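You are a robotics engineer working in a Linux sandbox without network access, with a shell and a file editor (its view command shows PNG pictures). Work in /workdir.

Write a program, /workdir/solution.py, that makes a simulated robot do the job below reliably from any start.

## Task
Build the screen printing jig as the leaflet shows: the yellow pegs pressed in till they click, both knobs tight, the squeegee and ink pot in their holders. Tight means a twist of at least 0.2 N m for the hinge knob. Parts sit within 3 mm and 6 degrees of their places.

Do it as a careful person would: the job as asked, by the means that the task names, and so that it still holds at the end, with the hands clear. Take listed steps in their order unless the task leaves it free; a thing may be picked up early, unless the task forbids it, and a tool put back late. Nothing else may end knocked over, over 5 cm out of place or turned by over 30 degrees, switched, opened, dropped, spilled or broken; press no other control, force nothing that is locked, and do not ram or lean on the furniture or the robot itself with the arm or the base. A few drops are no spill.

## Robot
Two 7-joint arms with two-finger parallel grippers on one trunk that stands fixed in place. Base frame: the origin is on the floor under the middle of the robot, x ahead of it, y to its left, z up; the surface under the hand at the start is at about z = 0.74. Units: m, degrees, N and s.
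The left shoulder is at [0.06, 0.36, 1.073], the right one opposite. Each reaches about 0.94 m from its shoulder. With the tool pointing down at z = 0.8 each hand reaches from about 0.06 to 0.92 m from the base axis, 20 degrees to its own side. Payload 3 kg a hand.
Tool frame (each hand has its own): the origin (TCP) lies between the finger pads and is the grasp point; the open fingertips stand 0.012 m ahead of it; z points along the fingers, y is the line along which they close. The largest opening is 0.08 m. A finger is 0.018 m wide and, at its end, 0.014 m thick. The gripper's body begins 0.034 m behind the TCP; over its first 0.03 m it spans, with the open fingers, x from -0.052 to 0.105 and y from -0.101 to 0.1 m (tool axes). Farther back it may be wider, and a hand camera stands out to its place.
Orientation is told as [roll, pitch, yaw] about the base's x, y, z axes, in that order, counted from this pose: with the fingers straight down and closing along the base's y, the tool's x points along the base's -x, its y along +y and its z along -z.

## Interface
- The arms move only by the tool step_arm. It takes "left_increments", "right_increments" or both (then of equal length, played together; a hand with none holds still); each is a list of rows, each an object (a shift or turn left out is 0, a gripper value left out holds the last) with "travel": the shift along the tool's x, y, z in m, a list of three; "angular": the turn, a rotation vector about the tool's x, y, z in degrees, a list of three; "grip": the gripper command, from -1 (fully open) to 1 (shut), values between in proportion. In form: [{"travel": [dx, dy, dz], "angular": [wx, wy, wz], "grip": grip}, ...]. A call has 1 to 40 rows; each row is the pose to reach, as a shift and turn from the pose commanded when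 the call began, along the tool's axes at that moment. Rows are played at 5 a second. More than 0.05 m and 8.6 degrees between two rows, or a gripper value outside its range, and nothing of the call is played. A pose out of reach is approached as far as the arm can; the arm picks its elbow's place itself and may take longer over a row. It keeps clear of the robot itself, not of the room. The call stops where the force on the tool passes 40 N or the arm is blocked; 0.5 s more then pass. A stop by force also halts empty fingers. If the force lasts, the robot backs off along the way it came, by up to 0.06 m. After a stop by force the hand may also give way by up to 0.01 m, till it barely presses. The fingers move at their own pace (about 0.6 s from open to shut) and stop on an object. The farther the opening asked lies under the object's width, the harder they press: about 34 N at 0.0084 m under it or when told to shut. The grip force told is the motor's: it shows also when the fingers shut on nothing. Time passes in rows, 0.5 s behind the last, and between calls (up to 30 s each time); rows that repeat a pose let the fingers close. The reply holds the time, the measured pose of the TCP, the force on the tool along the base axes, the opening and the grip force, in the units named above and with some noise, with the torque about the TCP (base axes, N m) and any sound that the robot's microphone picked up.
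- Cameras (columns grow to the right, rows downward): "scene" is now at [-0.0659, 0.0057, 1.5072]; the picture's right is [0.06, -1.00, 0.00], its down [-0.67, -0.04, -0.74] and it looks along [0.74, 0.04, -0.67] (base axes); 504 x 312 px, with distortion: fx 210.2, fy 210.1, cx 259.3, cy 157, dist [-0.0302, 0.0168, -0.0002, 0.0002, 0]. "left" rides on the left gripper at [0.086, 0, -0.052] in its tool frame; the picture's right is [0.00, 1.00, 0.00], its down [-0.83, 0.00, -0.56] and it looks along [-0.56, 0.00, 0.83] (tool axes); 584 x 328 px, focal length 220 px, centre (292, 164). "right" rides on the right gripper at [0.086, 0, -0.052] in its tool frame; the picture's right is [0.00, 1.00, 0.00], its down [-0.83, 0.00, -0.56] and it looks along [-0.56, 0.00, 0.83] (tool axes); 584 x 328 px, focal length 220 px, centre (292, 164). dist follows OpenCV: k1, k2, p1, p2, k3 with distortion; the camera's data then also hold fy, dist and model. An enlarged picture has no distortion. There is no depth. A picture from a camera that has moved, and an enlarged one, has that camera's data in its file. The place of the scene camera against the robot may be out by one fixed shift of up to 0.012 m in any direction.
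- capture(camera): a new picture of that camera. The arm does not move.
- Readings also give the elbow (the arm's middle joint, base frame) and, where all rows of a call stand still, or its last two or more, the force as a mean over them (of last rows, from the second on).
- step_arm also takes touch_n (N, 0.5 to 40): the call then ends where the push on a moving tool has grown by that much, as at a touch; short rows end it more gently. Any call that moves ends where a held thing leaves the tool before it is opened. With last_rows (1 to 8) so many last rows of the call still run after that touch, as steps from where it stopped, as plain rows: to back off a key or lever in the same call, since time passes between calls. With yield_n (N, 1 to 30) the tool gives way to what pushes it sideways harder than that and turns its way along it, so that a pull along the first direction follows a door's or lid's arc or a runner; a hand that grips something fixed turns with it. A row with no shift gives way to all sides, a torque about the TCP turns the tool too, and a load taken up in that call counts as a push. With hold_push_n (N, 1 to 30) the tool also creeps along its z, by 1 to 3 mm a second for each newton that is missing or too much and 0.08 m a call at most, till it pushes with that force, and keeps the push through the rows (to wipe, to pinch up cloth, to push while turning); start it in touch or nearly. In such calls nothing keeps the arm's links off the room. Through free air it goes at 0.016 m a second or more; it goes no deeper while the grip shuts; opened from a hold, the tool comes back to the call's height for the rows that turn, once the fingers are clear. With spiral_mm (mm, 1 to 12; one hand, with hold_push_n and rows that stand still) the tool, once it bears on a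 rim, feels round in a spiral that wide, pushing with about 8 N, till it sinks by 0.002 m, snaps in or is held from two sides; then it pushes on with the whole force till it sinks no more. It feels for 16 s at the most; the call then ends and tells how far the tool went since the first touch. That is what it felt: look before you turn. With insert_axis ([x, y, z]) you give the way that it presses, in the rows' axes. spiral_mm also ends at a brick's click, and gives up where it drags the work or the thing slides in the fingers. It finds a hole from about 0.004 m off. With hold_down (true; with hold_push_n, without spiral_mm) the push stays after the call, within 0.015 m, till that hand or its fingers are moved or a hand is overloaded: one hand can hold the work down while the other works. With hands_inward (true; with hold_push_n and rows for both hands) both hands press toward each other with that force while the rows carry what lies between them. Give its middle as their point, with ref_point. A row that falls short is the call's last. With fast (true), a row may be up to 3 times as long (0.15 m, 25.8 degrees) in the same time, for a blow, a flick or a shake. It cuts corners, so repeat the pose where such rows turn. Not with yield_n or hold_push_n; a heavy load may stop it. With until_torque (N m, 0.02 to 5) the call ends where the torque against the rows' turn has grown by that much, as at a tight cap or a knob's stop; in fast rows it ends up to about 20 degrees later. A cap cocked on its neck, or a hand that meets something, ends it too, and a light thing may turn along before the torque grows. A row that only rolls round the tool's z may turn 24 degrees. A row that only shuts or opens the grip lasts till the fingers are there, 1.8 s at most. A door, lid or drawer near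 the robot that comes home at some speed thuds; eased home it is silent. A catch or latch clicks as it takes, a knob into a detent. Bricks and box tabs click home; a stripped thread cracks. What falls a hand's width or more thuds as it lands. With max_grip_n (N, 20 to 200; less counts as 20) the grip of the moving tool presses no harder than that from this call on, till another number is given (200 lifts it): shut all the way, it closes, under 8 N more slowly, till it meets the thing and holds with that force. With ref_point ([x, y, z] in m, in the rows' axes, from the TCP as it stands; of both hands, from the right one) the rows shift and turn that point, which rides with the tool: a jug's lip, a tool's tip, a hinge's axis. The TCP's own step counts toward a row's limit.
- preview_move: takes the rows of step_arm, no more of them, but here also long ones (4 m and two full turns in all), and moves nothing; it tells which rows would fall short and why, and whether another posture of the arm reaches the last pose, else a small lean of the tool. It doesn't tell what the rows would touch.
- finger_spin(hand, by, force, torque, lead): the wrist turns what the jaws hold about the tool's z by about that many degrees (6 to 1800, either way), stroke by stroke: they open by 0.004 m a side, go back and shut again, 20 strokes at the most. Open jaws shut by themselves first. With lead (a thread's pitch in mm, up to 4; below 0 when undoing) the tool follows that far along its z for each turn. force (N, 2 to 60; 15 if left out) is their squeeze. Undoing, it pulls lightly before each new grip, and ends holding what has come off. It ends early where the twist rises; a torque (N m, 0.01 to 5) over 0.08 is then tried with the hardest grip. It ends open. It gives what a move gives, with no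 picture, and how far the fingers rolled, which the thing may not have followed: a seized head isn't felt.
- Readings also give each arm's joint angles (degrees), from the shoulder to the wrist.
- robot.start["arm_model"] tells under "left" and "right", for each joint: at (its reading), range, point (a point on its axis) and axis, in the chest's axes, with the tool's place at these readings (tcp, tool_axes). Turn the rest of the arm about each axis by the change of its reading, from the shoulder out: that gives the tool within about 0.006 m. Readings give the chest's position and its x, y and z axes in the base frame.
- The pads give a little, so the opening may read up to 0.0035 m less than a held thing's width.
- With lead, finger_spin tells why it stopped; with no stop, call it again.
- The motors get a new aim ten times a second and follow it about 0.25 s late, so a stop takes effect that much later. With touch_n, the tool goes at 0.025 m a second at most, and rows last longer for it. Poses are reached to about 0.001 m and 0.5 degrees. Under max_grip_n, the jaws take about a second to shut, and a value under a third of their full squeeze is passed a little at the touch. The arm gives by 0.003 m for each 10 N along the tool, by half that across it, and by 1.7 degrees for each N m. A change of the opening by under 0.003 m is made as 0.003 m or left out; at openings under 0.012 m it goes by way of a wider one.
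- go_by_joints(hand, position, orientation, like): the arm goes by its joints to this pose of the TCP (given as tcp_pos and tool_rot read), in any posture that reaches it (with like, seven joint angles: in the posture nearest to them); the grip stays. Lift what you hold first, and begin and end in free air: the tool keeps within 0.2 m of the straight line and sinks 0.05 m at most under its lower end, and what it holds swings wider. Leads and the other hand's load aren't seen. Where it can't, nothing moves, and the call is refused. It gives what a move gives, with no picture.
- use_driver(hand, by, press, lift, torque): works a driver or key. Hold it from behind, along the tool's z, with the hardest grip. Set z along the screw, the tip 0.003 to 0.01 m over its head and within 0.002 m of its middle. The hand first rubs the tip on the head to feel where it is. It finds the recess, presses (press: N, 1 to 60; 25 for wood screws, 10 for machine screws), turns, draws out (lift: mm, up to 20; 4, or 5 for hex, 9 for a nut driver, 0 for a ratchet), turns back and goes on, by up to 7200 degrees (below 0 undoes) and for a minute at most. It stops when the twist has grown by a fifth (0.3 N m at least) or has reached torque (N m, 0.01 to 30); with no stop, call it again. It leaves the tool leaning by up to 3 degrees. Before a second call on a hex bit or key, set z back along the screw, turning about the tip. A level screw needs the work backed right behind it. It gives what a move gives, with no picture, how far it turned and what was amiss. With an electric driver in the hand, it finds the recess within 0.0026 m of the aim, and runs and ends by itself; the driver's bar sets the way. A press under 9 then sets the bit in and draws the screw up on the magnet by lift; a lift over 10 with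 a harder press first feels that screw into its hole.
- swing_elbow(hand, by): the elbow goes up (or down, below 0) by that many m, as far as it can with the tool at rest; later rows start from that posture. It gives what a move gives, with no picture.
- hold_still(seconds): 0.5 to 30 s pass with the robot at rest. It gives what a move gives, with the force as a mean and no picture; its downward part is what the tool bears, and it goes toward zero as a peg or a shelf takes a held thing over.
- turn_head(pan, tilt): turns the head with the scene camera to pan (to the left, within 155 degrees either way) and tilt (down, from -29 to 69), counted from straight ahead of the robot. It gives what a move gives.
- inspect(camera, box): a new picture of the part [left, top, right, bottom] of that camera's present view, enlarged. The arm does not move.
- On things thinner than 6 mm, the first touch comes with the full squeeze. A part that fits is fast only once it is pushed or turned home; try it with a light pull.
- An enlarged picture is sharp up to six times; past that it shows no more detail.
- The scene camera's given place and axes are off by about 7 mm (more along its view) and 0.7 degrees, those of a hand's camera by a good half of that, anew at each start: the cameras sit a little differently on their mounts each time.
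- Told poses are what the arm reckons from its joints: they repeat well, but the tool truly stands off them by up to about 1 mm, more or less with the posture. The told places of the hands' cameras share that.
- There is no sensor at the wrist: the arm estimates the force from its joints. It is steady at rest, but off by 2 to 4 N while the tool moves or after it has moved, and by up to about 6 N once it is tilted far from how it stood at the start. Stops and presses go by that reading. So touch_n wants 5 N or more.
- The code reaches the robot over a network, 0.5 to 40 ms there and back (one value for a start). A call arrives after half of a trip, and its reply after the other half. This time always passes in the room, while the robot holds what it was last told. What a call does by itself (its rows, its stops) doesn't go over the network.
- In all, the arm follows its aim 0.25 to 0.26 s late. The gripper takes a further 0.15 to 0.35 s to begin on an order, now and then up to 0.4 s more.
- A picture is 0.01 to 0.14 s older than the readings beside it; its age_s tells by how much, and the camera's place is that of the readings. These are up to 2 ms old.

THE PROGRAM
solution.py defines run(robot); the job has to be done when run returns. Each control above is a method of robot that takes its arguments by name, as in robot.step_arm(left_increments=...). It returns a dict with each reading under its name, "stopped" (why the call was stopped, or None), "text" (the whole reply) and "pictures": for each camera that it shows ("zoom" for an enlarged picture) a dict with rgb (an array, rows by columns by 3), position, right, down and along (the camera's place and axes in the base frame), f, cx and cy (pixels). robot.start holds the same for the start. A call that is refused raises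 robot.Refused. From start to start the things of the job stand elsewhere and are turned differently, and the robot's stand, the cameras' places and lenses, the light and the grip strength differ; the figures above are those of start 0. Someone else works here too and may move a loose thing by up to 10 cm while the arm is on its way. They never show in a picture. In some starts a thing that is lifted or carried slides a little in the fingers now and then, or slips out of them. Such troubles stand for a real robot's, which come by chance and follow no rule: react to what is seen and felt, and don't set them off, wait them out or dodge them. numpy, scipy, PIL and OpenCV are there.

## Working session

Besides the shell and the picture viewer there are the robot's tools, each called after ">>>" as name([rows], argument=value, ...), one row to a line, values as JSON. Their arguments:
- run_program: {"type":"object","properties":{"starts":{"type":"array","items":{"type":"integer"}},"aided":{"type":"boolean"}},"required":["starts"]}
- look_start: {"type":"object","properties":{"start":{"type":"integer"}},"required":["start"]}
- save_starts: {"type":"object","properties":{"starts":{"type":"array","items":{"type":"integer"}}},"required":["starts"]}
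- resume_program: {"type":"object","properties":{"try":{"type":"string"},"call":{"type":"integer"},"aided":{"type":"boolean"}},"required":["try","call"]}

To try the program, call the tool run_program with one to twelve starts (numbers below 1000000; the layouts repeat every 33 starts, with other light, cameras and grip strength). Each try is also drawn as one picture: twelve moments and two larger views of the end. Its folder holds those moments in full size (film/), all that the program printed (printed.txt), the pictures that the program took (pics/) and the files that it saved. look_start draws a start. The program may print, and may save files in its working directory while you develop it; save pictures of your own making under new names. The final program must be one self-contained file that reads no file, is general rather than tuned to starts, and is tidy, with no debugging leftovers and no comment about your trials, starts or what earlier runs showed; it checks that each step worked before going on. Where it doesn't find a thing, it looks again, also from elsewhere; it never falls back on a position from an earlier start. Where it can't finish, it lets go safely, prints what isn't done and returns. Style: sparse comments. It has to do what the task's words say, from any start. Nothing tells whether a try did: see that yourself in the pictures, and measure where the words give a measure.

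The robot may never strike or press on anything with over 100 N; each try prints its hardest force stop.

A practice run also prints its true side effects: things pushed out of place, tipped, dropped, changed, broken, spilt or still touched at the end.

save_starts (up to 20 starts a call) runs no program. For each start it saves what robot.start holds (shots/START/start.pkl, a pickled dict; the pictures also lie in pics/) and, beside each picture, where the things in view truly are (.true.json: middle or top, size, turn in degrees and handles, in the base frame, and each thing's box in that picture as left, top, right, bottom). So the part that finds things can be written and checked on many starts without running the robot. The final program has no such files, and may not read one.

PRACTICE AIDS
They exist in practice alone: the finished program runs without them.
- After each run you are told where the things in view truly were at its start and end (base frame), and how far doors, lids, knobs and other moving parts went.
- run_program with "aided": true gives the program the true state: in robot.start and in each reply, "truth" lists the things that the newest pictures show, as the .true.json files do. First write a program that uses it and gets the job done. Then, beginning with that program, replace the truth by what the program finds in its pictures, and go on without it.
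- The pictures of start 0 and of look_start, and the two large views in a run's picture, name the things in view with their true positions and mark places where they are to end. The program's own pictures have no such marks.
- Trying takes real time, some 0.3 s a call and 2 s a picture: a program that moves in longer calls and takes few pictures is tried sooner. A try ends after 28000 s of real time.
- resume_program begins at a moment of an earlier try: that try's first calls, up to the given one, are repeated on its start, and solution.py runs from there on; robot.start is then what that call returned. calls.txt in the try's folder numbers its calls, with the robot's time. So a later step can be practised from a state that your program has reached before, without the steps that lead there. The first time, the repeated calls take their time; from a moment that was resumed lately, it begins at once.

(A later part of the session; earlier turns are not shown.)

```bash
cd /workdir && cat src/60_job.py
```

```text
# ---------------------------------------------------------------- handling parts

class Handling(Bench):
    def placings(self, kind, seat, relief):
        places = self.base.pose @ seat.pose @ kind.likenesses
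        return {arm: Access(arm, grasps_of(kind), places, relief, GAPS_TO_LEAVE, seat.drop) for arm in self.arms}

    def plan(self, thing, seat=None):
        relief = self.relief(thing)
        return plan_for(thing, self.arms, relief, seat and self.placings(thing.kind, seat, relief))

    def grip(self, arm, kind, pose, grasp, width):
        """Shuts the fingers on a part at a pose. They square and centre it as the planned grasp has it."""
        tool = pose.inv() @ arm.pose
        closing = grasp.R[:, 1]
        tool = Pose(tool.p + closing * (closing @ (grasp.p - tool.p)), align(tool.R[:, 1], closing) @ tool.R)
        arm.set_jaws(0)
        if not -4 * MM < arm.width - width < 2.5 * MM:
            raise Setback(f"the fingers did not get the {kind.name}")
        arm.load = Load(kind, tool.inv(), arm.width)

    def pick(self, thing, plan):
        arm, kind = plan.arm, thing.kind
        tool = plan.place @ plan.grasp
        up = unit(Z - tool.R[:, 1] * tool.R[2, 1])
        top = max(thing.corners[:, 2].max() + 0.03 - tool.p[2], 0.04)
        self.travel(arm, tool.moved(top * up), self.relief(thing).opening(tool, plan.width))
        view = arm.look(thing.corners, margin=0.02)
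        seen = refine([view], kind, plan.place, spread_of((1.5, 1.5, 0.3), 0.5, 2), self.things(thing))
        if seen.score < 0.65 * thing.score or norm(seen.pose @ kind.corners - plan.place @ kind.corners).max() > 4 * MM:
            raise Setback(f"the {kind.name} is not where it was")
        tool = seen.pose @ plan.grasp
        self.mishaps.append(tool)
        if not (arm.feel(tool.moved((top - 0.018) * up), 4 * MM) and arm.feel(tool) or norm(arm.pose.p - tool.p) < 1.5 * MM):
            raise Setback(f"something is in the way of the fingers at the {kind.name}")
        self.grip(arm, kind, seen.pose, plan.grasp, plan.width)
        arm.load.origin = tool
        self.loose.remove(thing)
        arm.rise(0.006, 0.003)
        if not arm.rise(self.lift_needed(arm)):
            raise Setback(f"the {kind.name} does not come up")
        self.mishaps.pop()

    def lift_needed(self, arm):
        points = arm.load.pose @ arm.load.kind.skin
        return max(0.015 - self.relief().clearance(stack([arm.aim]), points, 6)[0], 0.02)

    def look_at_load(self, arm):
        view = arm.look(arm.held.corners, margin=0.008)
        self.look_in_hand(arm, [view])
        return view

    def let_go(self, arm):
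        """Opens a little and lifts the hand off. Returns the part as it was left."""
        thing, width = arm.held, arm.load.width + MM
        arm.load = None
        arm.set_jaws(min(self.relief().opening(arm.pose, round(width, 3)), width + 0.01))
        self.loose.append(thing)
        arm.rise(max(thing.corners[:, 2].max() + 0.03 - arm.aim.p[2], 0.04), 0.008)
        return thing

    def hand_over(self, giver, seat):
        """Passes the load to the other hand, in a grasp that suits the seat."""
        taker, kind, relief = self.other(giver), giver.load.kind, self.relief()
        grasps = grasps_of(kind)
        self.look_at_load(giver)
        near = Beside(grasps, giver.load.pose.inv(), round(giver.load.width + MM, 3))
        for index, _ in islice(ranked(grasps, self.placings(kind, seat, relief)[taker], near), 6):
            grasp, width = grasps.poses[index], grasps.widths[index]
            meeting = self.meeting(giver, taker, giver.load.pose @ grasp, relief)
            if meeting:
                break
        else:
            raise Setback(f"the hands can't pass the {kind.name}")
        self.travel(giver, meeting)
        view = self.look_at_load(giver)
        back = Pose((0, 0, -0.045))
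        try:
            self.travel_beside(taker, giver.held.pose @ grasp @ back, min(width + 0.01, WIDE_OPEN))
            giver.check_load()
            hands = [Thing(part, arm.pose) for arm in self.arms for part in (fingers(round(arm.width, 4)), BODY)]
            self.look_in_hand(giver, [view, taker.look(giver.held.corners, margin=0.01)], hands)
            pose = giver.held.pose
            if not taker.feel(pose @ grasp, 3 * MM) and norm(taker.pose.p - (pose @ grasp).p) > 2 * MM:
                raise Setback(f"the hands met over the {kind.name}")
            self.grip(taker, kind, pose, grasp, width)
        except Setback:
            self.withdraw(taker, width)
            raise
        width, giver.load = giver.load.width, None
        self.withdraw(giver, width)
        taker.check_load()
        return taker

    def withdraw(self, arm, width):
        """Opens a hand and takes it away from the other."""
        arm.set_jaws(width + 0.01)
        arm.move(arm.aim @ Pose((0, 0, -0.03)), step=0.006)
        arm.move(arm.aim @ Pose((0, 0, -0.06)))
        self.park(arm)

    def travel_beside(self, arm, target, opening):
        """Brings a hand to a pose near the other hand, from its own side."""
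        self.travel(arm, target.moved((0, 0.08 * arm.sign, 0.04)), opening, alone=False)
        if not arm.move(target, step=0.02):
            raise Setback(f"the {arm.side} arm was stopped on its way")

    def meeting(self, giver, taker, between, relief):
        """A pose of the giving hand at which the other can take up its pose relative to it."""
        a, b = Z, between.R[:, 2]
        across = unit(a - b) * -giver.sign
        up = unit(np.cross(np.cross(across, 1e-3 * X - a - b), across))
        frame = np.array([np.cross(across, up), across, up])
        turns = [turn(Z, yaw) @ turn(X, pitch) @ turn(Y, roll) @ frame
                 for yaw in (0, -20, 20) for pitch in (0, -8, 8) for roll in range(-180, 180, 20)]
        middle = np.mean([tray.pose.p for tray in self.trays.values()], axis=0)
        tools = Pose(np.tile([min(middle[0] - 0.07, 0.68), 0, self.table], (len(turns), 1)), turns)
        points = np.vstack([BODY_POINTS, between @ BODY_POINTS, giver.load.pose @ giver.load.kind.skin])
        tools = tools.moved(np.outer(np.maximum(0.03 - relief.clearance(tools, points, 12), 0.09), Z))
        cost = giver.effort(tools, 100) + taker.effort(tools @ between, 100)
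        return next((tools[k] for k in np.argsort(cost)[:3] if np.isfinite(cost[k]) and giver.can_reach(tools[k])), None)

    def poses_to_leave(self, arm, places, relief, drop=0.0):
        """The tool's poses that put its load at the places, and their costs."""
        tools = places @ arm.load.pose.inv()
        cost = arm.effort(tools, 52)
        fit = np.isfinite(cost)
        cost[fit] += relief.crowding(tools[fit], round(arm.load.width + MM, 3), GAPS_TO_LEAVE, drop)
        return tools, cost

    def free_places(self, arm, relief, count, shun):
        """Some different places on the trays where the hand can lay its load, with their costs."""
        kind, level = arm.load.kind, self.table + TRAY_HEIGHT
        spots = np.vstack([tray.pose @ lattice((-0.135, -0.12, 0), (0.11, 0.12, 0), 0.025) for tray in self.trays.values()])
        turns = [turn(Z, yaw) @ lie @ turn(Z, spin) for yaw in range(0, 360, 20) for lie in kind.lies
                 for spin in (0, 90, 180, 270) if spin % (kind.period or 90) == 0 and (spin == 0 or abs(lie[2, 2]) < 0.5)]
        turns = [R for R in turns if (R @ arm.load.pose.R[2])[2] < -0.6]
        places = stack([Pose(spot - R @ kind.middle - ((kind.corners - kind.middle) @ R[2]).min() * Z, R)
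                        for spot in spots[relief.height(spots, 12) < level + MM] for R in turns] or [arm.held.pose])
        places = places[np.isfinite(arm.effort(places @ arm.load.pose.inv(), 52))]
        places = places[relief.clearance(places, kind.skin, 6) > -MM]
        places = places[relief.height(places @ kind.corners[::3]).min(1) > level - MM]
        tools = places @ arm.load.pose.inv()
        cost = (arm.effort(tools, 52) + 4 * norm(tools.p - arm.aim.p) + 6 * np.abs(places.p[:, 1])
                + sum(relief.clearance(places, kind.skin, margin) < -MM for margin in (14, 24)))
        if shun:
            cost += 20 * ramp(norm(places @ kind.middle[None] - shun.middle)[:, 0], kind.radius + 0.12, 0)
        options = []
        for k in np.argsort(cost):
            if len(options) < count and not any(
                    norm(places.p[k] - place.p) < 0.12 and norm(rotvec(places.R[k].T @ place.R)) < 50 for _, place in options):
                if np.isfinite(self.poses_to_leave(arm, places[k:k + 1], relief, 1.5 * MM)[1][0]):
                    options.append((cost[k], places[k]))
        return options

    def set_down(self, arm, seat=None, shun=None):
        """Lays the load on a free place on a tray; if a seat is given, one from which it can be taken there."""
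        kind, relief = arm.load.kind, self.relief()
        options = self.free_places(arm, relief, 12 if seat else 1, shun)
        if not options and arm.load.origin:
            options = [(0, arm.load.origin @ arm.load.pose)]
        if not options:
            raise Setback(f"there is no room to set the {kind.name} down")
        if seat:
            placings = self.placings(kind, seat, relief)
            options = [(0.3 * cost + prospect(Thing(kind, place), self.arms, relief, placings), place) for cost, place in options]
        place = min(options, key=lambda option: option[0])[1]
        self.travel(arm, (place @ arm.load.pose.inv()).raised(0.03))
        with suppress(Setback):
            self.look_at_load(arm)
        self.lay(arm, place @ arm.load.pose.inv())

    def lay(self, arm, tool):
        if arm.feel(tool.raised(0.005), 3 * MM):
            arm.feel(tool.raised(-0.003), 0.7 * MM, 5)
        self.let_go(arm)

    def pushers(self, thing, way, opening):
        """Tool poses with the fingertips just behind a thing, for pushing it a level way."""
        points = thing.pose @ thing.kind.skin
        side = np.cross(Z, way)
        ahead = points[np.abs((points - thing.middle) @ side) < opening / 2 + 0.015]
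        spot = thing.middle + way * (((ahead - thing.middle) @ way).min() - 0.017)
        tools = stack([Pose(spot - FINGER_LENGTH * R[:, 2] - 0.012 * way * max(R[:, 2] @ -way, 0), R)
                       for yaw in (0, 180) for lean in range(-35, 36, 5) for R in [tool_axes(heading(way) + yaw, (0, lean))]])
        low = (tools @ finger_points(opening, 0))[:, :, 2].min(1)
        return tools.moved(np.outer(points[:, 2].min() + 2.5 * MM - low, Z))

    def push(self, arm, tool, stroke, opening):
        """Sets the fingertips down at a pose, and moves them by a level stroke."""
        self.travel(arm, tool.raised(0.05), opening)
        if not arm.feel(tool, 3 * MM):
            raise Setback("something is in the way of the fingers")
        arm.feel(tool.moved(stroke), 4 * MM, 25)
        arm.move(arm.aim.moved(-0.008 * unit(stroke)), step=0.004)
        arm.rise(0.05)

    def roll(self, arm, tool, stroke):
        """Rolls a round part under the shut fingertips."""
        self.travel(arm, tool.raised(0.04), 0)
        if arm.feel(tool.raised(0.006), 3 * MM) and not arm.feel(tool.raised(-0.004), 0.6 * MM, 5):
            arm.move(arm.aim.raised(-MM), arm.aim.moved(stroke - MM * Z), step=2 * MM)
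        arm.rise(0.004, MM)
        arm.rise(0.05)

    def shoves(self, thing, placings):
        """Ways to push or roll a part elsewhere: cost, deed and the part's expected shift."""
        relief, whole, kind = self.relief(thing), self.relief(), thing.kind
        opening = round(float(np.clip(kind.radius - 0.02, 0, 0.05)), 3)

        def options(deed, tools, stroke, shift, opening, *arguments):
            places = thing.pose.moved(np.outer(np.linspace(0.3, 1, 6), shift))
            places = Pose(places.p, [places.R] * 6)
            if relief.clearance(places, kind.skin, 0).min() > -3 * MM and relief.height(places[-1] @ kind.middle, 0) > self.table + MM:
                cost = whole.crowding(tools.raised(MM), opening, (0,))
                cost += np.mean([relief.crowding(tools.moved(share * stroke), opening, (0,)) for share in np.linspace(0.2, 1, 5)], 0)
                arm = min(self.arms, key=lambda arm: (cost + arm.effort(tools)).min())
                cost += arm.effort(tools)
                if np.isfinite(cost.min()):
                    yield (cost.min() + prospect(Thing(kind, places[-1]), self.arms, relief, placings),
                           partial(deed, arm, tools[cost.argmin()], stroke, *arguments), shift)

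        for way in turn(Z, heading(thing.pose.R[:, 0 if kind.period else 2]) + np.arange(0, 360, 45)) @ X:
            for length in (0.025, 0.055):
                yield from options(self.push, self.pushers(thing, way, opening), way * (length + 0.008), way * length, opening, opening)
        if kind.period == 0 and abs(thing.pose.R[2, 2]) < 0.3:
            top = np.r_[(thing.pose @ kind.core.mean(0))[:2], thing.corners[:, 2].max() + FINGER_LENGTH]
            for way in np.outer((1, -1), unit(np.cross(Z, thing.pose.R[:, 2]))):
                tools = stack([Pose(top - 0.007 * way, tool_axes(heading(way) + yaw)) for yaw in (-90, 90)])
                yield from options(self.roll, tools, 0.028 * way, 0.014 * way, 0)


# ---------------------------------------------------------------- the job

class Job(Handling):
    def line_up(self, arm, seat):
        """From just above the seat, the tool's pose that has the load in it."""
        kind = arm.load.kind
        for _ in range(3):
            tools, cost = self.poses_to_leave(arm, self.base.pose @ seat.pose @ kind.likenesses, self.relief(), seat.drop + MM)
            if np.isinf(cost.min()):
                return None
            cost += norm(rotvec(arm.aim.R.T @ tools.R)) / 400
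            self.travel(arm, tools[cost.argmin()].raised(seat.entry + 0.018))
            views = [arm.look(np.vstack([arm.held.corners, self.base.pose @ seat.pose @ kind.corners]), margin=0.008),
                     arm.look(self.base.corners)]
            self.look_in_hand(arm, views[:1])
            self.follow_base(views, [arm.held])
            tools = self.base.pose @ seat.pose @ kind.likenesses @ arm.load.pose.inv()
            tool = tools[norm(rotvec(arm.aim.R.T @ tools.R)).argmin()]
            if norm((tool.p - arm.aim.p)[:2]) < 0.008 and norm(rotvec(arm.aim.R.T @ tool.R)) < 5:
                return tool
        return None

    def insert(self, arm, seat, tool):
        """Lowers the load into its seat. Returns whether it is far enough in to be let go."""
        def left():
            return arm.pose.p[2] - tool.p[2]

        room = self.relief().headroom(stack([tool]), round(arm.load.width + MM, 3), GAPS_TO_LEAVE[0])[0]
        end = -np.clip(room, -seat.drop - MM, 2 * MM)
        arm.move(tool.raised(seat.entry + 0.007), step=0.004)
        arm.feel(tool.raised(end), MM, 6)
        if left() > seat.entry - 1.2 * MM:
            self.clicked = arm.grope()
< truncated lines 268-296 >
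...e(seen.pose.R[:, 2], Z) < 5

    def sits(self, arm, thing, seat, sunk=0.0):
        """Whether a new look, or else one from another side, shows a part in its seat."""
        kind = thing.kind
        views = [arm.look(self.place_of(thing, seat) @ kind.corners, margin=0.025), arm.look(self.base.corners)]
        self.follow_base(views, [thing])
        place = self.place_of(thing, seat).raised(-sunk)
        if self.shown_at(views[:1], kind, place, self.jig(seat)):
            return True
        views = [self.view_from(arm, place @ kind.middle, kind.radius + 0.04, 0.17 + kind.radius * 0.7, side_on, 25)
                 for side_on in (-50, 50)]
        return self.shown_at(views, kind, place, self.jig(seat))

    def press_home(self, thing, seat):
        """Presses on a part's top with shut fingers. Returns the arm."""
        kind, place = thing.kind, self.place_of(thing, seat)
        above = kind.skin[norm(kind.skin[:, :2]) < 0.012]
        spot = place @ (above[:, 2].max() * Z)
        tools = stack([Pose(spot - FINGER_LENGTH * R[:, 2], R)
                       for yaw in range(0, 360, 15) for lean in (0, 10, 20) for R in [tool_axes(yaw, (0, lean))]])
        crowding = self.relief(thing).crowding(tools.raised(2 * MM), 0, (0,))
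        cost, arm = min(((arm.effort(tools) + crowding, arm) for arm in self.arms), key=lambda option: option[0].min())
        if np.isinf(cost.min()):
            raise Setback(f"the {kind.name} can't be pressed home")
        tool = tools[cost.argmin()]
        self.travel(arm, tool.raised(seat.entry + 0.02), 0)
        if not arm.feel(tool.raised(-2 * MM), 1.5 * MM, 6):
            self.clicked |= arm.press(FIRM_PUSH if kind in PUSH_FITS else LIGHT_PUSH) or arm.pose.p[2] < tool.p[2] + 0.5 * MM
        arm.rise(0.04)
        arm.set_jaws(WIDE_OPEN)
        return arm

    def secure(self, arm, thing, seat):
        """Counts a part as mounted once it is home, pressing it there if need be."""
        kind = thing.kind
        if kind is PEG and not self.clicked or not self.sits(arm, thing, seat):
            arm = self.press_home(thing, seat)
            if kind is PEG and not self.clicked or not self.sits(arm, thing, seat):
                raise Setback(f"the {kind.name} is not home in its seat")
        self.mount(thing, seat)

    def mount(self, thing, seat):
        self.loose.remove(thing)
        self.mounted[seat] = thing.kind, self.base.pose.inv() @ self.place_of(thing, seat)

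    def deliver(self, arm, seat, route):
        if route == "hand over":
            arm = self.hand_over(arm, seat)
        if route == "set down":
            self.set_down(arm, seat)
        elif not self.seat(arm, seat):
            self.set_down(arm, seat)
            self.look_at_base(arm)

    def unload(self, arm):
        """Puts down what a hand still holds."""
        for _ in range(2):
            if arm.holding:
                with suppress(*TROUBLES):
                    arm.rise(self.lift_needed(arm))
                    self.set_down(arm)
        if arm.holding:
            with suppress(Setback):
                arm.feel(arm.aim.raised(self.table - arm.held.corners[:, 2].min()))
                self.let_go(arm)

    def recover(self):
        """Empties the hands and lifts them clear."""
        for arm in self.arms:
            arm.aim = arm.pose
        for arm in self.arms:
            self.unload(arm)
            if arm.load:
                self.last_seen, arm.load = arm.held.middle, None
            if arm.aim.p[2] < self.table + 0.12:
                arm.set_jaws(max(arm.width + 0.008, 0.02))
                arm.rise(0.05, 0.008)
        if self.trays:
            with suppress(*TROUBLES):
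                self.look_at_base(self.nearer(self.base.pose.p))

    def persist(self, action, *arguments, tries=8):
        """Repeats an action after setbacks."""
        for left in range(tries, 0, -1):
            try:
                return action(*arguments)
            except TROUBLES as trouble:
                print(f"Setback: {trouble}.")
                self.recover()
                if left == 1:
                    raise

    def free_seats(self, kind):
        return [seat for seat in STEPS[kind] if seat not in self.mounted]

    def next_pair(self, kind):
        """A loose part of the kind and a free seat for it."""
        def distance(thing, seat):
            return norm(self.base.pose @ seat.pose.p - self.nearer(thing.middle).shoulder)

        seats = self.free_seats(kind)
        if self.missing(kind) and (self.last_seen is not None or not any(thing.kind is kind for thing in self.loose)):
            near, self.last_seen = self.last_seen, None
            self.search(kind, near)
        things = sorted((thing for thing in self.loose if thing.kind is kind), key=lambda thing: not self.over_base(thing))
        if kind is PEG:
            return min(things, key=lambda thing: min(self.plan(thing, seats[0]).cost, 99) - 99 * self.over_base(thing)), seats[0]
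        order = min((seats, seats[::-1]), key=lambda order: sum(distance(*pair) ** 4 for pair in zip(things, order)))
        return things[0], order[0]

    def over_base(self, thing, shift=0.0):
        """Whether a thing lies on the base, or in its way if that is slid nearer by a shift."""
        return any((np.abs(self.base.pose.inv() @ (thing.middle + d * X))[:2] < (0.125, 0.12)).all() for d in np.linspace(0, shift, 3))

    def seat_under(self, thing):
        """The free seat that a part is in, or on its way into."""
        for seat in self.free_seats(thing.kind):
            error = self.place_of(thing, seat).inv() @ thing.pose
            if norm(error.p[:2]) < 2.5 * MM and error.p[2] < seat.entry - MM and norm(rotvec(error.R)[:2]) < 15:
                return seat
        return None

    def confirm(self, thing):
        self.last_seen = thing.middle
        seen = self.examine(thing)
        if not seen:
            raise Setback(f"the {thing.kind.name} has gone from its place")
        self.last_seen = None
        return seen

    def mount_one(self, kind):
        thing, seat = self.next_pair(kind)
        thing = self.confirm(thing)
        entered = self.seat_under(thing)
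        if entered and kind is KNOB:
            return self.mount(thing, entered)
        if entered and (kind is PEG or entered not in self.pressed):
            self.pressed.add(entered)
            self.clicked = False
            return self.secure(self.nearer(thing.middle), thing, entered)
        self.pressed.clear()
        plan = self.plan(thing, seat)
        if not plan.route:
            return self.make_room(thing, seat)
        self.pick(thing, plan)
        self.deliver(plan.arm, seat, plan.route)

    def put_aside(self, thing, shun):
        """Takes a part out of another thing's way."""
        thing = self.confirm(thing)
        plan = self.plan(thing)
        if not plan.route:
            return self.make_room(thing, None)
        self.pick(thing, plan)
        self.set_down(plan.arm, None, shun)

    def make_room(self, thing, seat):
        """Helps a part that can't be grasped, by moving it or a neighbour."""
        placings = seat and self.placings(thing.kind, seat, self.relief(thing))
        options = list(self.shoves(thing, placings))
        for other in self.loose:
            if other is not thing and norm(other.middle - thing.middle) < other.kind.radius + 0.12:
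                cost = prospect(thing, self.arms, self.relief(thing, other), placings)
                if cost < 30:
                    options.append((cost + 0.5 * self.plan(other).cost, partial(self.put_aside, other, thing), np.zeros(3)))
        cost, deed, shift = min(options, key=lambda option: option[0], default=(np.inf, None, None))
        if np.isinf(cost):
            raise Setback(f"the {thing.kind.name} can't be grasped")
        deed()
        thing.pose = thing.pose.moved(shift)

    def knob_stretch(self, base):
        return max(min(arm.stretch(Pose(base @ seat.pose.p + 0.01 * Z, DOWN)) for arm in self.arms) for seat in STEPS[KNOB])

    def draw_base_near(self, overhang):
        """Pulls the base by a pin till upright hands reach both knobs, or it stands out so far before the trays."""
        front = max(tray.corners[:, 0].min() for tray in self.trays.values())
        pulls = np.arange(0, max(self.base.corners[:, 0].min() - front + overhang, 0.001), 0.005)
        pull = next((pull for pull in pulls if self.knob_stretch(self.base.pose.moved(-pull * X)) < 0.69), pulls[-1])
        for _ in range(6):
            for thing in [thing for thing in self.loose if self.over_base(thing, pull)][:1]:
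                self.put_aside(thing, self.base)
        if pull < 0.012:
            return
        tools = stack([Pose(pin - R @ (FINGER_LENGTH * Z) + (MM + 0.009 * np.sin(np.radians(abs(lean)))) * Z, R)
                       for pin in self.base.pose @ PINS for yaw in (-90, 90) for lean in range(-20, 21, 5)
                       for R in [tool_axes(yaw, (0, lean))]])
        arm, relief = self.nearer(self.base.pose.p), self.relief()
        cost = (arm.effort(tools) + relief.crowding(tools.raised(0.5 * MM), 0.014, (3 * MM,))
                + 40 * np.abs(tools.p[:, 1] - self.base.pose.p[1]) + 4 * tools.p[:, 0])
        if np.isinf(cost.min()):
            raise Setback("the base's pin is out of reach")
        grasp = self.base.pose.inv() @ tools[cost.argmin()]
        self.travel(arm, (self.base.pose @ grasp).raised(0.05), relief.opening(tools[cost.argmin()].raised(MM), 0.014))
        self.follow_base([arm.look(self.base.corners)])
        if arm.feel((self.base.pose @ grasp).raised(0.012), 4 * MM):
            arm.feel(self.base.pose @ grasp, MM)
        opening, start, before = arm.width, arm.pose.p, self.base.pose.p[0]
        arm.set_jaws(0)
        if abs(arm.width - 0.0075) < 0.003:
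            arm.move(arm.aim.moved(-pull * X), step=0.004)
        self.base.pose = self.base.pose.moved((arm.pose.p - start) * (1, 1, 0))
        arm.set_jaws(opening)
        arm.rise(0.05)
        self.look_at_base(arm)
        if before - self.base.pose.p[0] < pull - 0.01:
            raise Setback("the base did not come along")

    def put_base_back(self):
        """Pushes the base back to where it stood, by its near edge."""
        for _ in range(3):
            stroke = (self.home.p - self.base.pose.p) * (1, 1, 0)
            if norm(stroke) < 0.02:
                return
            way, relief = unit(stroke), self.relief()
            tools = self.pushers(self.base, way, WIDE_OPEN)
            crowding = relief.crowding(tools, WIDE_OPEN, (0,)) + relief.crowding(tools.moved(0.006 * way), WIDE_OPEN, (0,))
            arm = self.nearer(self.base.pose.p)
            cost = arm.effort(tools) + crowding
            if np.isinf(cost.min()):
                raise Setback("there is no room to push the base back")
            self.push(arm, tools[cost.argmin()], stroke + 0.008 * way, WIDE_OPEN)
            self.base.pose = self.base.pose.moved((arm.pose.p - tools[cost.argmin()].p) * (1, 1, 0))
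            self.look_at_base(arm)

    def tighten(self, seat):
        """Runs a knob down its post till it is tight."""
        def tools():
            return stack([Pose(self.base.pose @ pose.p + 0.0215 * Z, R) for R in turn(Z, np.arange(0, 360, 10)) @ DOWN])

        pose = self.mounted[seat][1]
        arm = min(self.arms, key=lambda arm: arm.stretch(tools()[0]))
        k = np.abs(arm.twist(tools())).argmin()
        self.travel(arm, tools()[k].raised(0.04), 0.04)
        self.follow_base([arm.look(self.base.corners)])
        if not arm.feel(tools()[k]):
            raise Setback("the fingers don't get round the knob")
        for _ in range(4):
            reply = self.link.call("finger_spin", hand=arm.side, by=1080, lead=1, torque=KNOB_TORQUE)
            arm.aim = arm.pose
            if "torque asked" in reply["text"]:
                break
        arm.set_jaws(0.04)
        arm.rise(0.04)
        knob = Thing(KNOB, self.base.pose @ seat.pose)
        if not self.sits(arm, knob, seat, KNOB_TRAVEL):
            self.unmount(seat)
            raise Setback("the knob has not run down its post")
        self.mounted[seat] = KNOB, seat.pose.raised(-KNOB_TRAVEL)
        if "torque asked" not in reply["text"]:
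            raise Setback("the knob is not tight")
        self.tight.add(seat)

    def unmount(self, seat):
        """Counts a part as loose again."""
        kind, pose = self.mounted.pop(seat)
        self.loose.append(Thing(kind, self.base.pose @ pose))

    def check(self):
        """Looks the jig over for parts that have come out of their holders."""
        arm = self.nearer(self.base.pose.p)
        views = [self.view_from(arm, self.base.pose.p, 0.17, 0.27, side_on, 20, 2) for side_on in (90, -30)]
        self.follow_base(views)
        for seat, (kind, pose) in list(self.mounted.items()):
            if kind in (POT, SQUEEGEE) and not self.shown_at(views, kind, self.base.pose @ pose, self.jig(seat)):
                self.unmount(seat)

    def prepare(self):
        swings = iter((0, 30, -30, 15, -15, 45))
        self.persist(lambda: self.find_base(next(swings)))
        self.home = self.base.pose
        for arm in self.arms[::-1]:
            self.persist(self.stock_up, arm)
        self.persist(self.draw_base_near, 0.05)

    def work_on(self, kind):
        """Does the next thing that a step of the leaflet needs."""
        for seat in STEPS[KNOB]:
            if seat in self.mounted and seat not in self.tight:
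                return self.tighten(seat)
        return self.mount_one(kind)

    def undone(self, kind):
        return sum(seat not in (self.tight if kind is KNOB else self.mounted) for seat in STEPS[kind])

    def step(self, kind):
        if kind is PLATEN and self.undone(kind) and self.knob_stretch(self.base.pose) > 0.697:
            self.persist(self.draw_base_near, 0.085)
        for _ in range(8 * len(STEPS[kind])):
            if self.undone(kind):
                self.persist(self.work_on, kind)
        if self.undone(kind):
            raise Setback(f"the {kind.name} does not get into its seat")

    def build(self):
        if not self.trays:
            self.prepare()
        for _ in range(2):
            if any(map(self.undone, STEPS)):
                for kind in STEPS:
                    self.step(kind)
                self.persist(self.put_base_back)
                self.persist(self.check)

    def leave(self):
        for arm in self.arms:
            with suppress(*TROUBLES):
                self.unload(arm)
                self.park(arm)
        undone = [f"{self.undone(kind)} {kind.name}" for kind in STEPS if self.undone(kind)]
        print("Not done: " + ", ".join(undone) + "." if undone else "The jig is built.")


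def run(robot):
    job = Job(robot)
    try:
        job.build()
    except TROUBLES as trouble:
        print(f"Stopped: {trouble}.")
    job.leave()
```

```bash
cd /workdir && sed -n 262,300p src/60_job.py; cat src/50_bench.py
```

```text
        room = self.relief().headroom(stack([tool]), round(arm.load.width + MM, 3), GAPS_TO_LEAVE[0])[0]
        end = -np.clip(room, -seat.drop - MM, 2 * MM)
        arm.move(tool.raised(seat.entry + 0.007), step=0.004)
        arm.feel(tool.raised(end), MM, 6)
        if left() > seat.entry - 1.2 * MM:
            self.clicked = arm.grope()
        if left() > seat.entry - 1.2 * MM:
            return False
        if arm.load.kind in PUSH_FITS:
            self.clicked = self.clicked or arm.press(FIRM_PUSH)
        elif left() > max(end, 0) + 1.5 * MM:
            arm.press(LIGHT_PUSH, tool.p[2] + end, 4 * MM)
        return True

    def seat(self, arm, seat):
        """Puts the load in its seat. Returns False if this grasp does not allow that."""
        self.clicked = False
        for _ in range(3):
            tool = self.line_up(arm, seat)
            if not tool:
                return False
            if self.insert(arm, seat, tool):
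                self.secure(arm, self.let_go(arm), seat)
                return True
            arm.rise(tool.p[2] + seat.entry + 0.018 - arm.aim.p[2], 0.004)
        return False

    def place_of(self, thing, seat):
        places = self.base.pose @ seat.pose @ thing.kind.likenesses
        return places[norm(rotvec(thing.pose.R.T @ places.R)).argmin()]

    def shown_at(self, views, kind, place, others):
        """Whether the views show a part at a place."""
        seen = refine(views, kind, place, spread_of((0.7, 0.7, 2), 1.5, 1.5), others)
        return seen.score > 0.4 and norm(seen.middle - place @ kind.middle) < 2.2 * MM and angle(seen.pose.R[:, 2], Z) < 5

    def sits(self, arm, thing, seat, sunk=0.0):
        """Whether a new look, or else one from another side, shows a part in its seat."""
        kind = thing.kind


# ---------------------------------------------------------------- knowing the bench

class Bench:
    """The arms, and what they have seen on the table."""

    def __init__(self, robot):
        self.link = Link(robot)
        self.arms = [Arm(self.link, "right"), Arm(self.link, "left")]
        self.table, self.base = 0.74, None
        self.trays, self.furniture, self.loose, self.mishaps = {}, [], [], []
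        self.mounted = {}  # seat: the part's kind and its pose on the base
        self.last_seen, self.clicked, self.pressed, self.tight = None, False, set(), set()

    def other(self, arm):
        return self.arms[arm is self.arms[0]]

    def nearer(self, point):
        return min(self.arms, key=lambda arm: norm(point - arm.shoulder))

    def jig(self, without=None):
        parts = [Thing(kind, self.base.pose @ pose) for seat, (kind, pose) in self.mounted.items() if seat is not without]
        return [self.base] * bool(self.base) + parts

    def things(self, *without):
        return [thing for thing in self.jig() + list(self.trays.values()) + self.loose if thing not in without]

    def relief(self, *without):
        return Relief(self.things(*without) + self.furniture, self.table, self.mishaps)

    def park(self, arm):
        if norm(arm.aim.p - arm.rest) > 0.02:
            self.travel(arm, Pose(arm.rest, DOWN), alone=False)
        if arm.winding > 20:
            arm.unwind()

    def route(self, arm, target, opening):
        """Poses that take a hand over everything to a target, or to the nearest free pose above it."""
        relief = self.relief()
        points = np.vstack([BODY_POINTS, finger_points(round(max(arm.width, opening or 0), 3), 0),
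                            arm.load.pose @ arm.load.kind.skin if arm.load else np.zeros((0, 3))])
        low = min(arm.aim.p[2], target.p[2])
        level = stack(arm.path([pose.raised(low - pose.p[2]) for pose in (arm.aim, target)], 0.01))
        cruise = low + max(0.022 - relief.clearance(level, points, 12).min(), 0)
        target = target.raised(max(0.008 - relief.clearance(stack([target]), points, 6)[0], 0))
        corners = [arm.within_reach(pose.raised(cruise - pose.p[2])) for pose in (arm.aim, target) if pose.p[2] < cruise - 0.002]
        return arm.path([arm.aim, *[corner for corner in corners for _ in range(2)], target, target], 0.035)

    def travel(self, arm, target, opening=None, alone=True):
        if alone:
            self.park(self.other(arm))
        if arm.follow(self.route(arm, target, opening), opening):
            return
        if arm.fell_short:
            arm.rise(max(self.table + 0.25 - arm.aim.p[2], 0.01), 0.03)
            if arm.aim.p[2] > self.table + 0.15:
                arm.unwind()
                if arm.follow(self.route(arm, target, opening), opening):
                    return
        raise Setback(f"the {arm.side} arm was stopped on its way")

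    def view_from(self, arm, point, radius, distance, side_on, slant, tiles=1):
        self.travel(arm, arm.vantage(point, distance, side_on, slant), WIDE_OPEN)
        return arm.look(point + circle(radius), tiles)

    def spot_base(self):
        """Roughly where the head camera sees the base."""
        for pan, tilt in ((None, None), (0, 45), (20, 45), (-20, 45), (0, 60)):
            if pan is not None:
                self.link.call("turn_head", pan=pan, tilt=tilt)
            picture = self.link.call("capture", camera="scene")["pictures"]["scene"]
            hue, saturation, value = cv2.split(cv2.cvtColor(picture["rgb"] / np.float32(255), cv2.COLOR_RGB2HSV))
            v, u = np.nonzero((np.abs(hue - COLOURS[TEAL][0]) < 24) & (saturation > 0.43) & (value > 0.2))
            eye = camera_pose(picture)
            rays = np.c_[u - picture["cx"], v - picture["cy"], np.full(len(u), picture["f"])] @ eye.R.T
            points = eye.p + rays * (self.table + BASE_HEIGHT - eye.p[2]) / np.minimum(rays[:, 2:], -1)
            points = points[(np.abs(points[:, :2] - (0.7, 0)) < (0.3, 0.5)).all(1)]
            if len(points) > 300:
                return np.median(points, axis=0)
        raise Setback("the base is not to be seen")

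    def find_base(self, swing):
        """Finds the base with both hand cameras, and calibrates them on it."""
        for arm in self.arms:
            self.park(arm)
        middle, views, felt = self.spot_base(), [], []
        for arm in self.arms:
            own = [self.view_from(arm, middle, 0.19, 0.27, side_on + swing, slant)
                   for side_on, slant in ((-70, 28), (0, 48), (70, 18), (165, 2))]
            arm.balance, views = balance(own), views + own
        tries = (find([view], BASE, 1, self.table + 0.003, lambda p: norm(p - middle) < 0.08, []) for view in views[2:])
        self.base = next((found[0] for found in tries if found), None)
        if not self.base:
            raise Setback("the base is not recognised")
        self.base.pose = calibrate(views, self.base.pose, 20)
        for arm in self.arms[::-1]:
            felt += self.feel_base(arm)
        if felt:
            self.base.pose = calibrate(views, self.base.pose.raised(np.mean(felt) - self.base.pose.p[2]), 0.1)
        self.table = self.base.pose.p[2] - BASE_HEIGHT

    def feel_base(self, arm):
        """The height of the base's top by touch, if that is near what was seen."""
        spot = self.base.pose @ np.array([-0.02, 0, FINGER_LENGTH])
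        tools = stack([Pose(spot, R) for R in turn(Z, np.arange(0, 360, 15)) @ DOWN])
        cost = arm.effort(tools) + self.relief().crowding(tools.raised(0.003), 0, (0,))
        if np.isinf(cost.min()):
            return []
        tool = tools[cost.argmin()]
        self.travel(arm, tool.raised(0.03), 0)
        touched = arm.feel(tool.raised(0.005), 4 * MM) and not arm.feel(tool.raised(-0.006), 0.6 * MM)
        height = arm.pose.p[2] - FINGER_LENGTH
        arm.rise(0.04)
        return [height] if touched and abs(height - self.base.pose.p[2]) < 0.004 else []

    def survey(self, arm, swing=0):
        """Looks over a hand's tray and what lies on and around it."""
        side = arm.side
        level = self.base.pose.p[2] - BASE_HEIGHT + TRAY_HEIGHT
        guess = self.trays[side].pose if side in self.trays else flat(*self.base.pose.p[:2] + (0.01, 0.295 * arm.sign), level)
        aim = guess.p + (0.03, 0.02 * arm.sign, 0)
        views = [self.view_from(arm, aim, 0.24, 0.4, side_on + swing, slant, 2) for side_on, slant in ((170, 10), (55, 20), (-60, 22))]
        tray = locate(views, TRAYS[side], guess, spread_of((15, 15, 0.5), 0.1, 4), self.jig())
        if tray.score < 0.3:
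            found = find(views, TRAYS[side], 1, self.table, lambda p: norm(p - guess.p) < 0.15, [])
            if not found:
                raise Setback(f"the {side} tray is not recognised")
            tray = found[0]
        self.trays[side] = Thing(tray.kind, flat(*tray.pose.p[:2], level, heading(tray.pose.R[:, 0])))
        if side == "left" and not self.furniture:
            rim = locate(views, BIN_RIM, flat(*guess.p[:2] + (0, 0.175), self.table + 0.06), spread_of((0.1, 10, 0.5), 0.01, 1))
            behind = flat(tray.pose.p[0] + 0.16, self.base.pose.p[1], self.table)
            self.furniture = [Thing(BIN, rim.pose), Thing(BEHIND_TRAYS, behind)]
        return views, aim

    def stock_up(self, arm, swing=0):
        views, aim = self.survey(arm, swing)
        self.review(views, aim, 0.3)
        known = [thing.kind for thing in self.loose if self.side_of(thing) == arm.side]
        for kind in dict.fromkeys(STOCK[arm.side]):
            self.gather(views, kind, aim, 0.31, STOCK[arm.side].count(kind) - known.count(kind))

    def side_of(self, thing):
        return "left" if thing.middle[1] > self.base.pose.p[1] else "right"

    def missing(self, kind):
        here = [thing.kind for thing in self.things()] + [arm.load.kind for arm in self.arms if arm.load]
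        return len(STEPS[kind]) - here.count(kind)

    def gather(self, views, kind, centre, radius, most=3, levels=None):
        """Adds the parts of a kind that are missing, where the views show them near a point."""
        found = []
        for level in levels or [self.table + TRAY_HEIGHT]:
            count = min(self.missing(kind), most - len(found))
            if count > 0:
                new = find(views, kind, count, level, lambda p: norm((p - centre)[:, :2]) < radius, self.things())
                self.loose, found = self.loose + new, found + new
        return found

    def review(self, views, centre, radius):
        """Checks the loose parts near a point against new views, and looks for those that have gone."""
        gone = []
        for thing in [thing for thing in self.loose if norm(thing.middle - centre) < radius]:
            others = self.things(thing)
            if sum(s.share for s in sightings(views, thing.kind, thing.pose, others)) > 0.8:
                seen = refine(views, thing.kind, thing.pose, spread_of(1.5, 2, 3), others)
                if seen.score < 0.6 * thing.score:
                    self.loose.remove(thing)
                    gone.append(thing.kind)
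        for kind in gone:
            self.gather(views, kind, centre, radius + 0.1, 1)

    def levels(self, point):
        """The heights that a part near a point may rest at."""
        levels = [self.table + TRAY_HEIGHT]
        if np.abs(self.base.pose.inv() @ point)[:2].max() < 0.16:
            levels += [self.base.pose.p[2] + 0.01 * k for k in range(1 + 2 * bool(self.mounted))][::2]
        return levels

    def examine(self, thing):
        """Looks closely from two sides. Returns the part as it now lies, if it is still about."""
        arm, middle, kind = self.nearer(thing.middle), thing.middle, thing.kind
        if arm.winding > 50:
            self.park(arm)
        side_ons = sorted((-50, 50), key=lambda s: abs(arm.twist(arm.vantage(middle, 0.2, s, 25)) - arm.twist(arm.aim)))
        views = [self.view_from(arm, middle, kind.radius + 0.045, 0.17 + kind.radius * 0.7, side_on, 25) for side_on in side_ons]
        self.loose.remove(thing)
        others = self.things()
        found = find(views, kind, 1, thing.corners[:, 2].min(), lambda p: norm((p - middle)[:, :2]) < 0.05, others, [thing.pose])
        self.loose += found
        self.review(views, middle, kind.radius + 0.07)
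        return self.at_rest(views, found[0]) if found else None

    def at_rest(self, views, thing):
        """Makes a fit more exact where the part seems to lie flat on something known."""
        kind, up = thing.kind, thing.pose.R[2]
        if kind.period == 0 and abs(up[2]) < 0.5:
            face = unit(up * (1, 1, 0))
        else:
            face = np.sign(up) * (np.abs(up) == np.abs(up).max())
        pose = thing.pose.turned(align(thing.pose.R @ face, Z), thing.middle)
        points = pose @ kind.skin
        gap = points[:, 2].min() - self.relief(thing).height(points[points[:, 2] < points[:, 2].min() + MM]).max()
        pose, doubt = (pose.raised(-gap), 0.3) if abs(gap) < 2.5 * MM else (pose, 3)
        level = refine(views, kind, pose, spread_of((3, 3, doubt), 0.3, 5), self.things(thing))
        if angle(up, face) < 15 and level.evidence > 0.93 * thing.evidence:
            thing.pose = level.pose
        return thing

    def search(self, kind, near=None):
        """Looks for a missing part: around a point first, then over the trays, the base and the rest of the table."""
        def sweep(point, swing):
            arm = self.nearer(point)
            point = np.r_[point[:2], self.table]
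            views = [self.view_from(arm, point, 0.2, 0.33, side_on + swing, slant, 2) for side_on, slant in ((150, 10), (40, 24))]
            self.review(views, point, 0.2)
            self.gather(views, kind, point, 0.24, 1, self.levels(point))

        middle = np.mean([tray.pose.p for tray in self.trays.values()], axis=0)
        spots = middle + grid((-0.06, 0.16), (-0.5, -0.25, 0, 0.3), 0)
        spots = [near] * (near is not None) + sorted(spots, key=lambda spot: norm(spot - (middle if near is None else near)))
        wanted = self.missing(kind) - 1
        for swing in (0, -90):
            for spot in spots:
                if self.missing(kind) > wanted:
                    sweep(spot, swing)
        if self.missing(kind) > wanted:
            raise Setback(f"a {kind.name} is nowhere to be seen")

    def follow_base(self, views, others=()):
        """Brings the base's pose up to date."""
        others = self.jig()[1:] + list(others)
        if sum(s.share for s in sightings(views, BASE, self.base.pose, others)) < 0.2:
            return
        seen = refine(views, BASE, self.base.pose, spread_of((3, 3, 0.1), 0.02, 2), others)
        for shift, spin in ((8, 4), (40, 12)):
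            if seen.score < 0.45:
                seen = max(seen, locate(views, BASE, self.base.pose, spread_of((shift, shift, 0.1), 0.02, spin)), key=lambda t: t.score)
        if seen.score < 0.35:
            raise Setback("the base is not where it was")
        self.base.pose = flat(*seen.pose.p[:2], self.base.pose.p[2], heading(seen.pose.R[:, 0]))

    def look_at_base(self, arm):
        views = [self.view_from(arm, self.base.pose.p, 0.19, 0.28, 60, 18)]
        try:
            self.follow_base(views)
        except Setback:
            self.park(arm)
            middle = self.spot_base()
            views = [self.view_from(arm, middle, 0.22, 0.33, side_on, 15) for side_on in (150, 40)]
            for found in find(views, BASE, 1, self.table + 0.003, lambda p: norm(p - middle) < 0.1, []):
                self.base.pose = flat(*found.pose.p[:2], self.base.pose.p[2], heading(found.pose.R[:, 0]))
            self.follow_base(views)

    def look_in_hand(self, arm, views, others=()):
        """Brings the held part's pose in the fingers up to date."""
        kind, tool, expected = arm.load.kind, arm.pose, arm.held.pose
        if sum(s.share for s in sightings(views, kind, expected, others)) < 0.3:
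            return

        def spread(shift, slide, swing):
            modes = spread_of((shift, 0.4, shift), 0.7, 0.7, tool.R)
            modes[4] = swing * np.r_[np.radians(np.cross(tool.R[:, 1], expected @ kind.middle - tool.p)), tool.R[:, 1]]
            return np.linalg.cholesky(modes.T @ modes + np.diag([0, 0, slide * MM, 0, 0, 0]) ** 2).T

        seen = refine(views, kind, expected, spread(0.4, 1.5, 1.5), others)
        for doubt, slip in ((0.85, spread(3, 6, 10)), (0.5, spread(6, 10, 30))):
            if seen.score < doubt:
                slipped = locate(views, kind, expected, slip, others)
                if slipped.evidence > 1.15 * seen.evidence + 1 and slipped.score > 0.5:
                    seen = slipped
        if seen.score < 0.3:
            raise Setback(f"the {kind.name} is not seen in the fingers")
        arm.load.pose = tool.inv() @ seen.pose
        return seen
```

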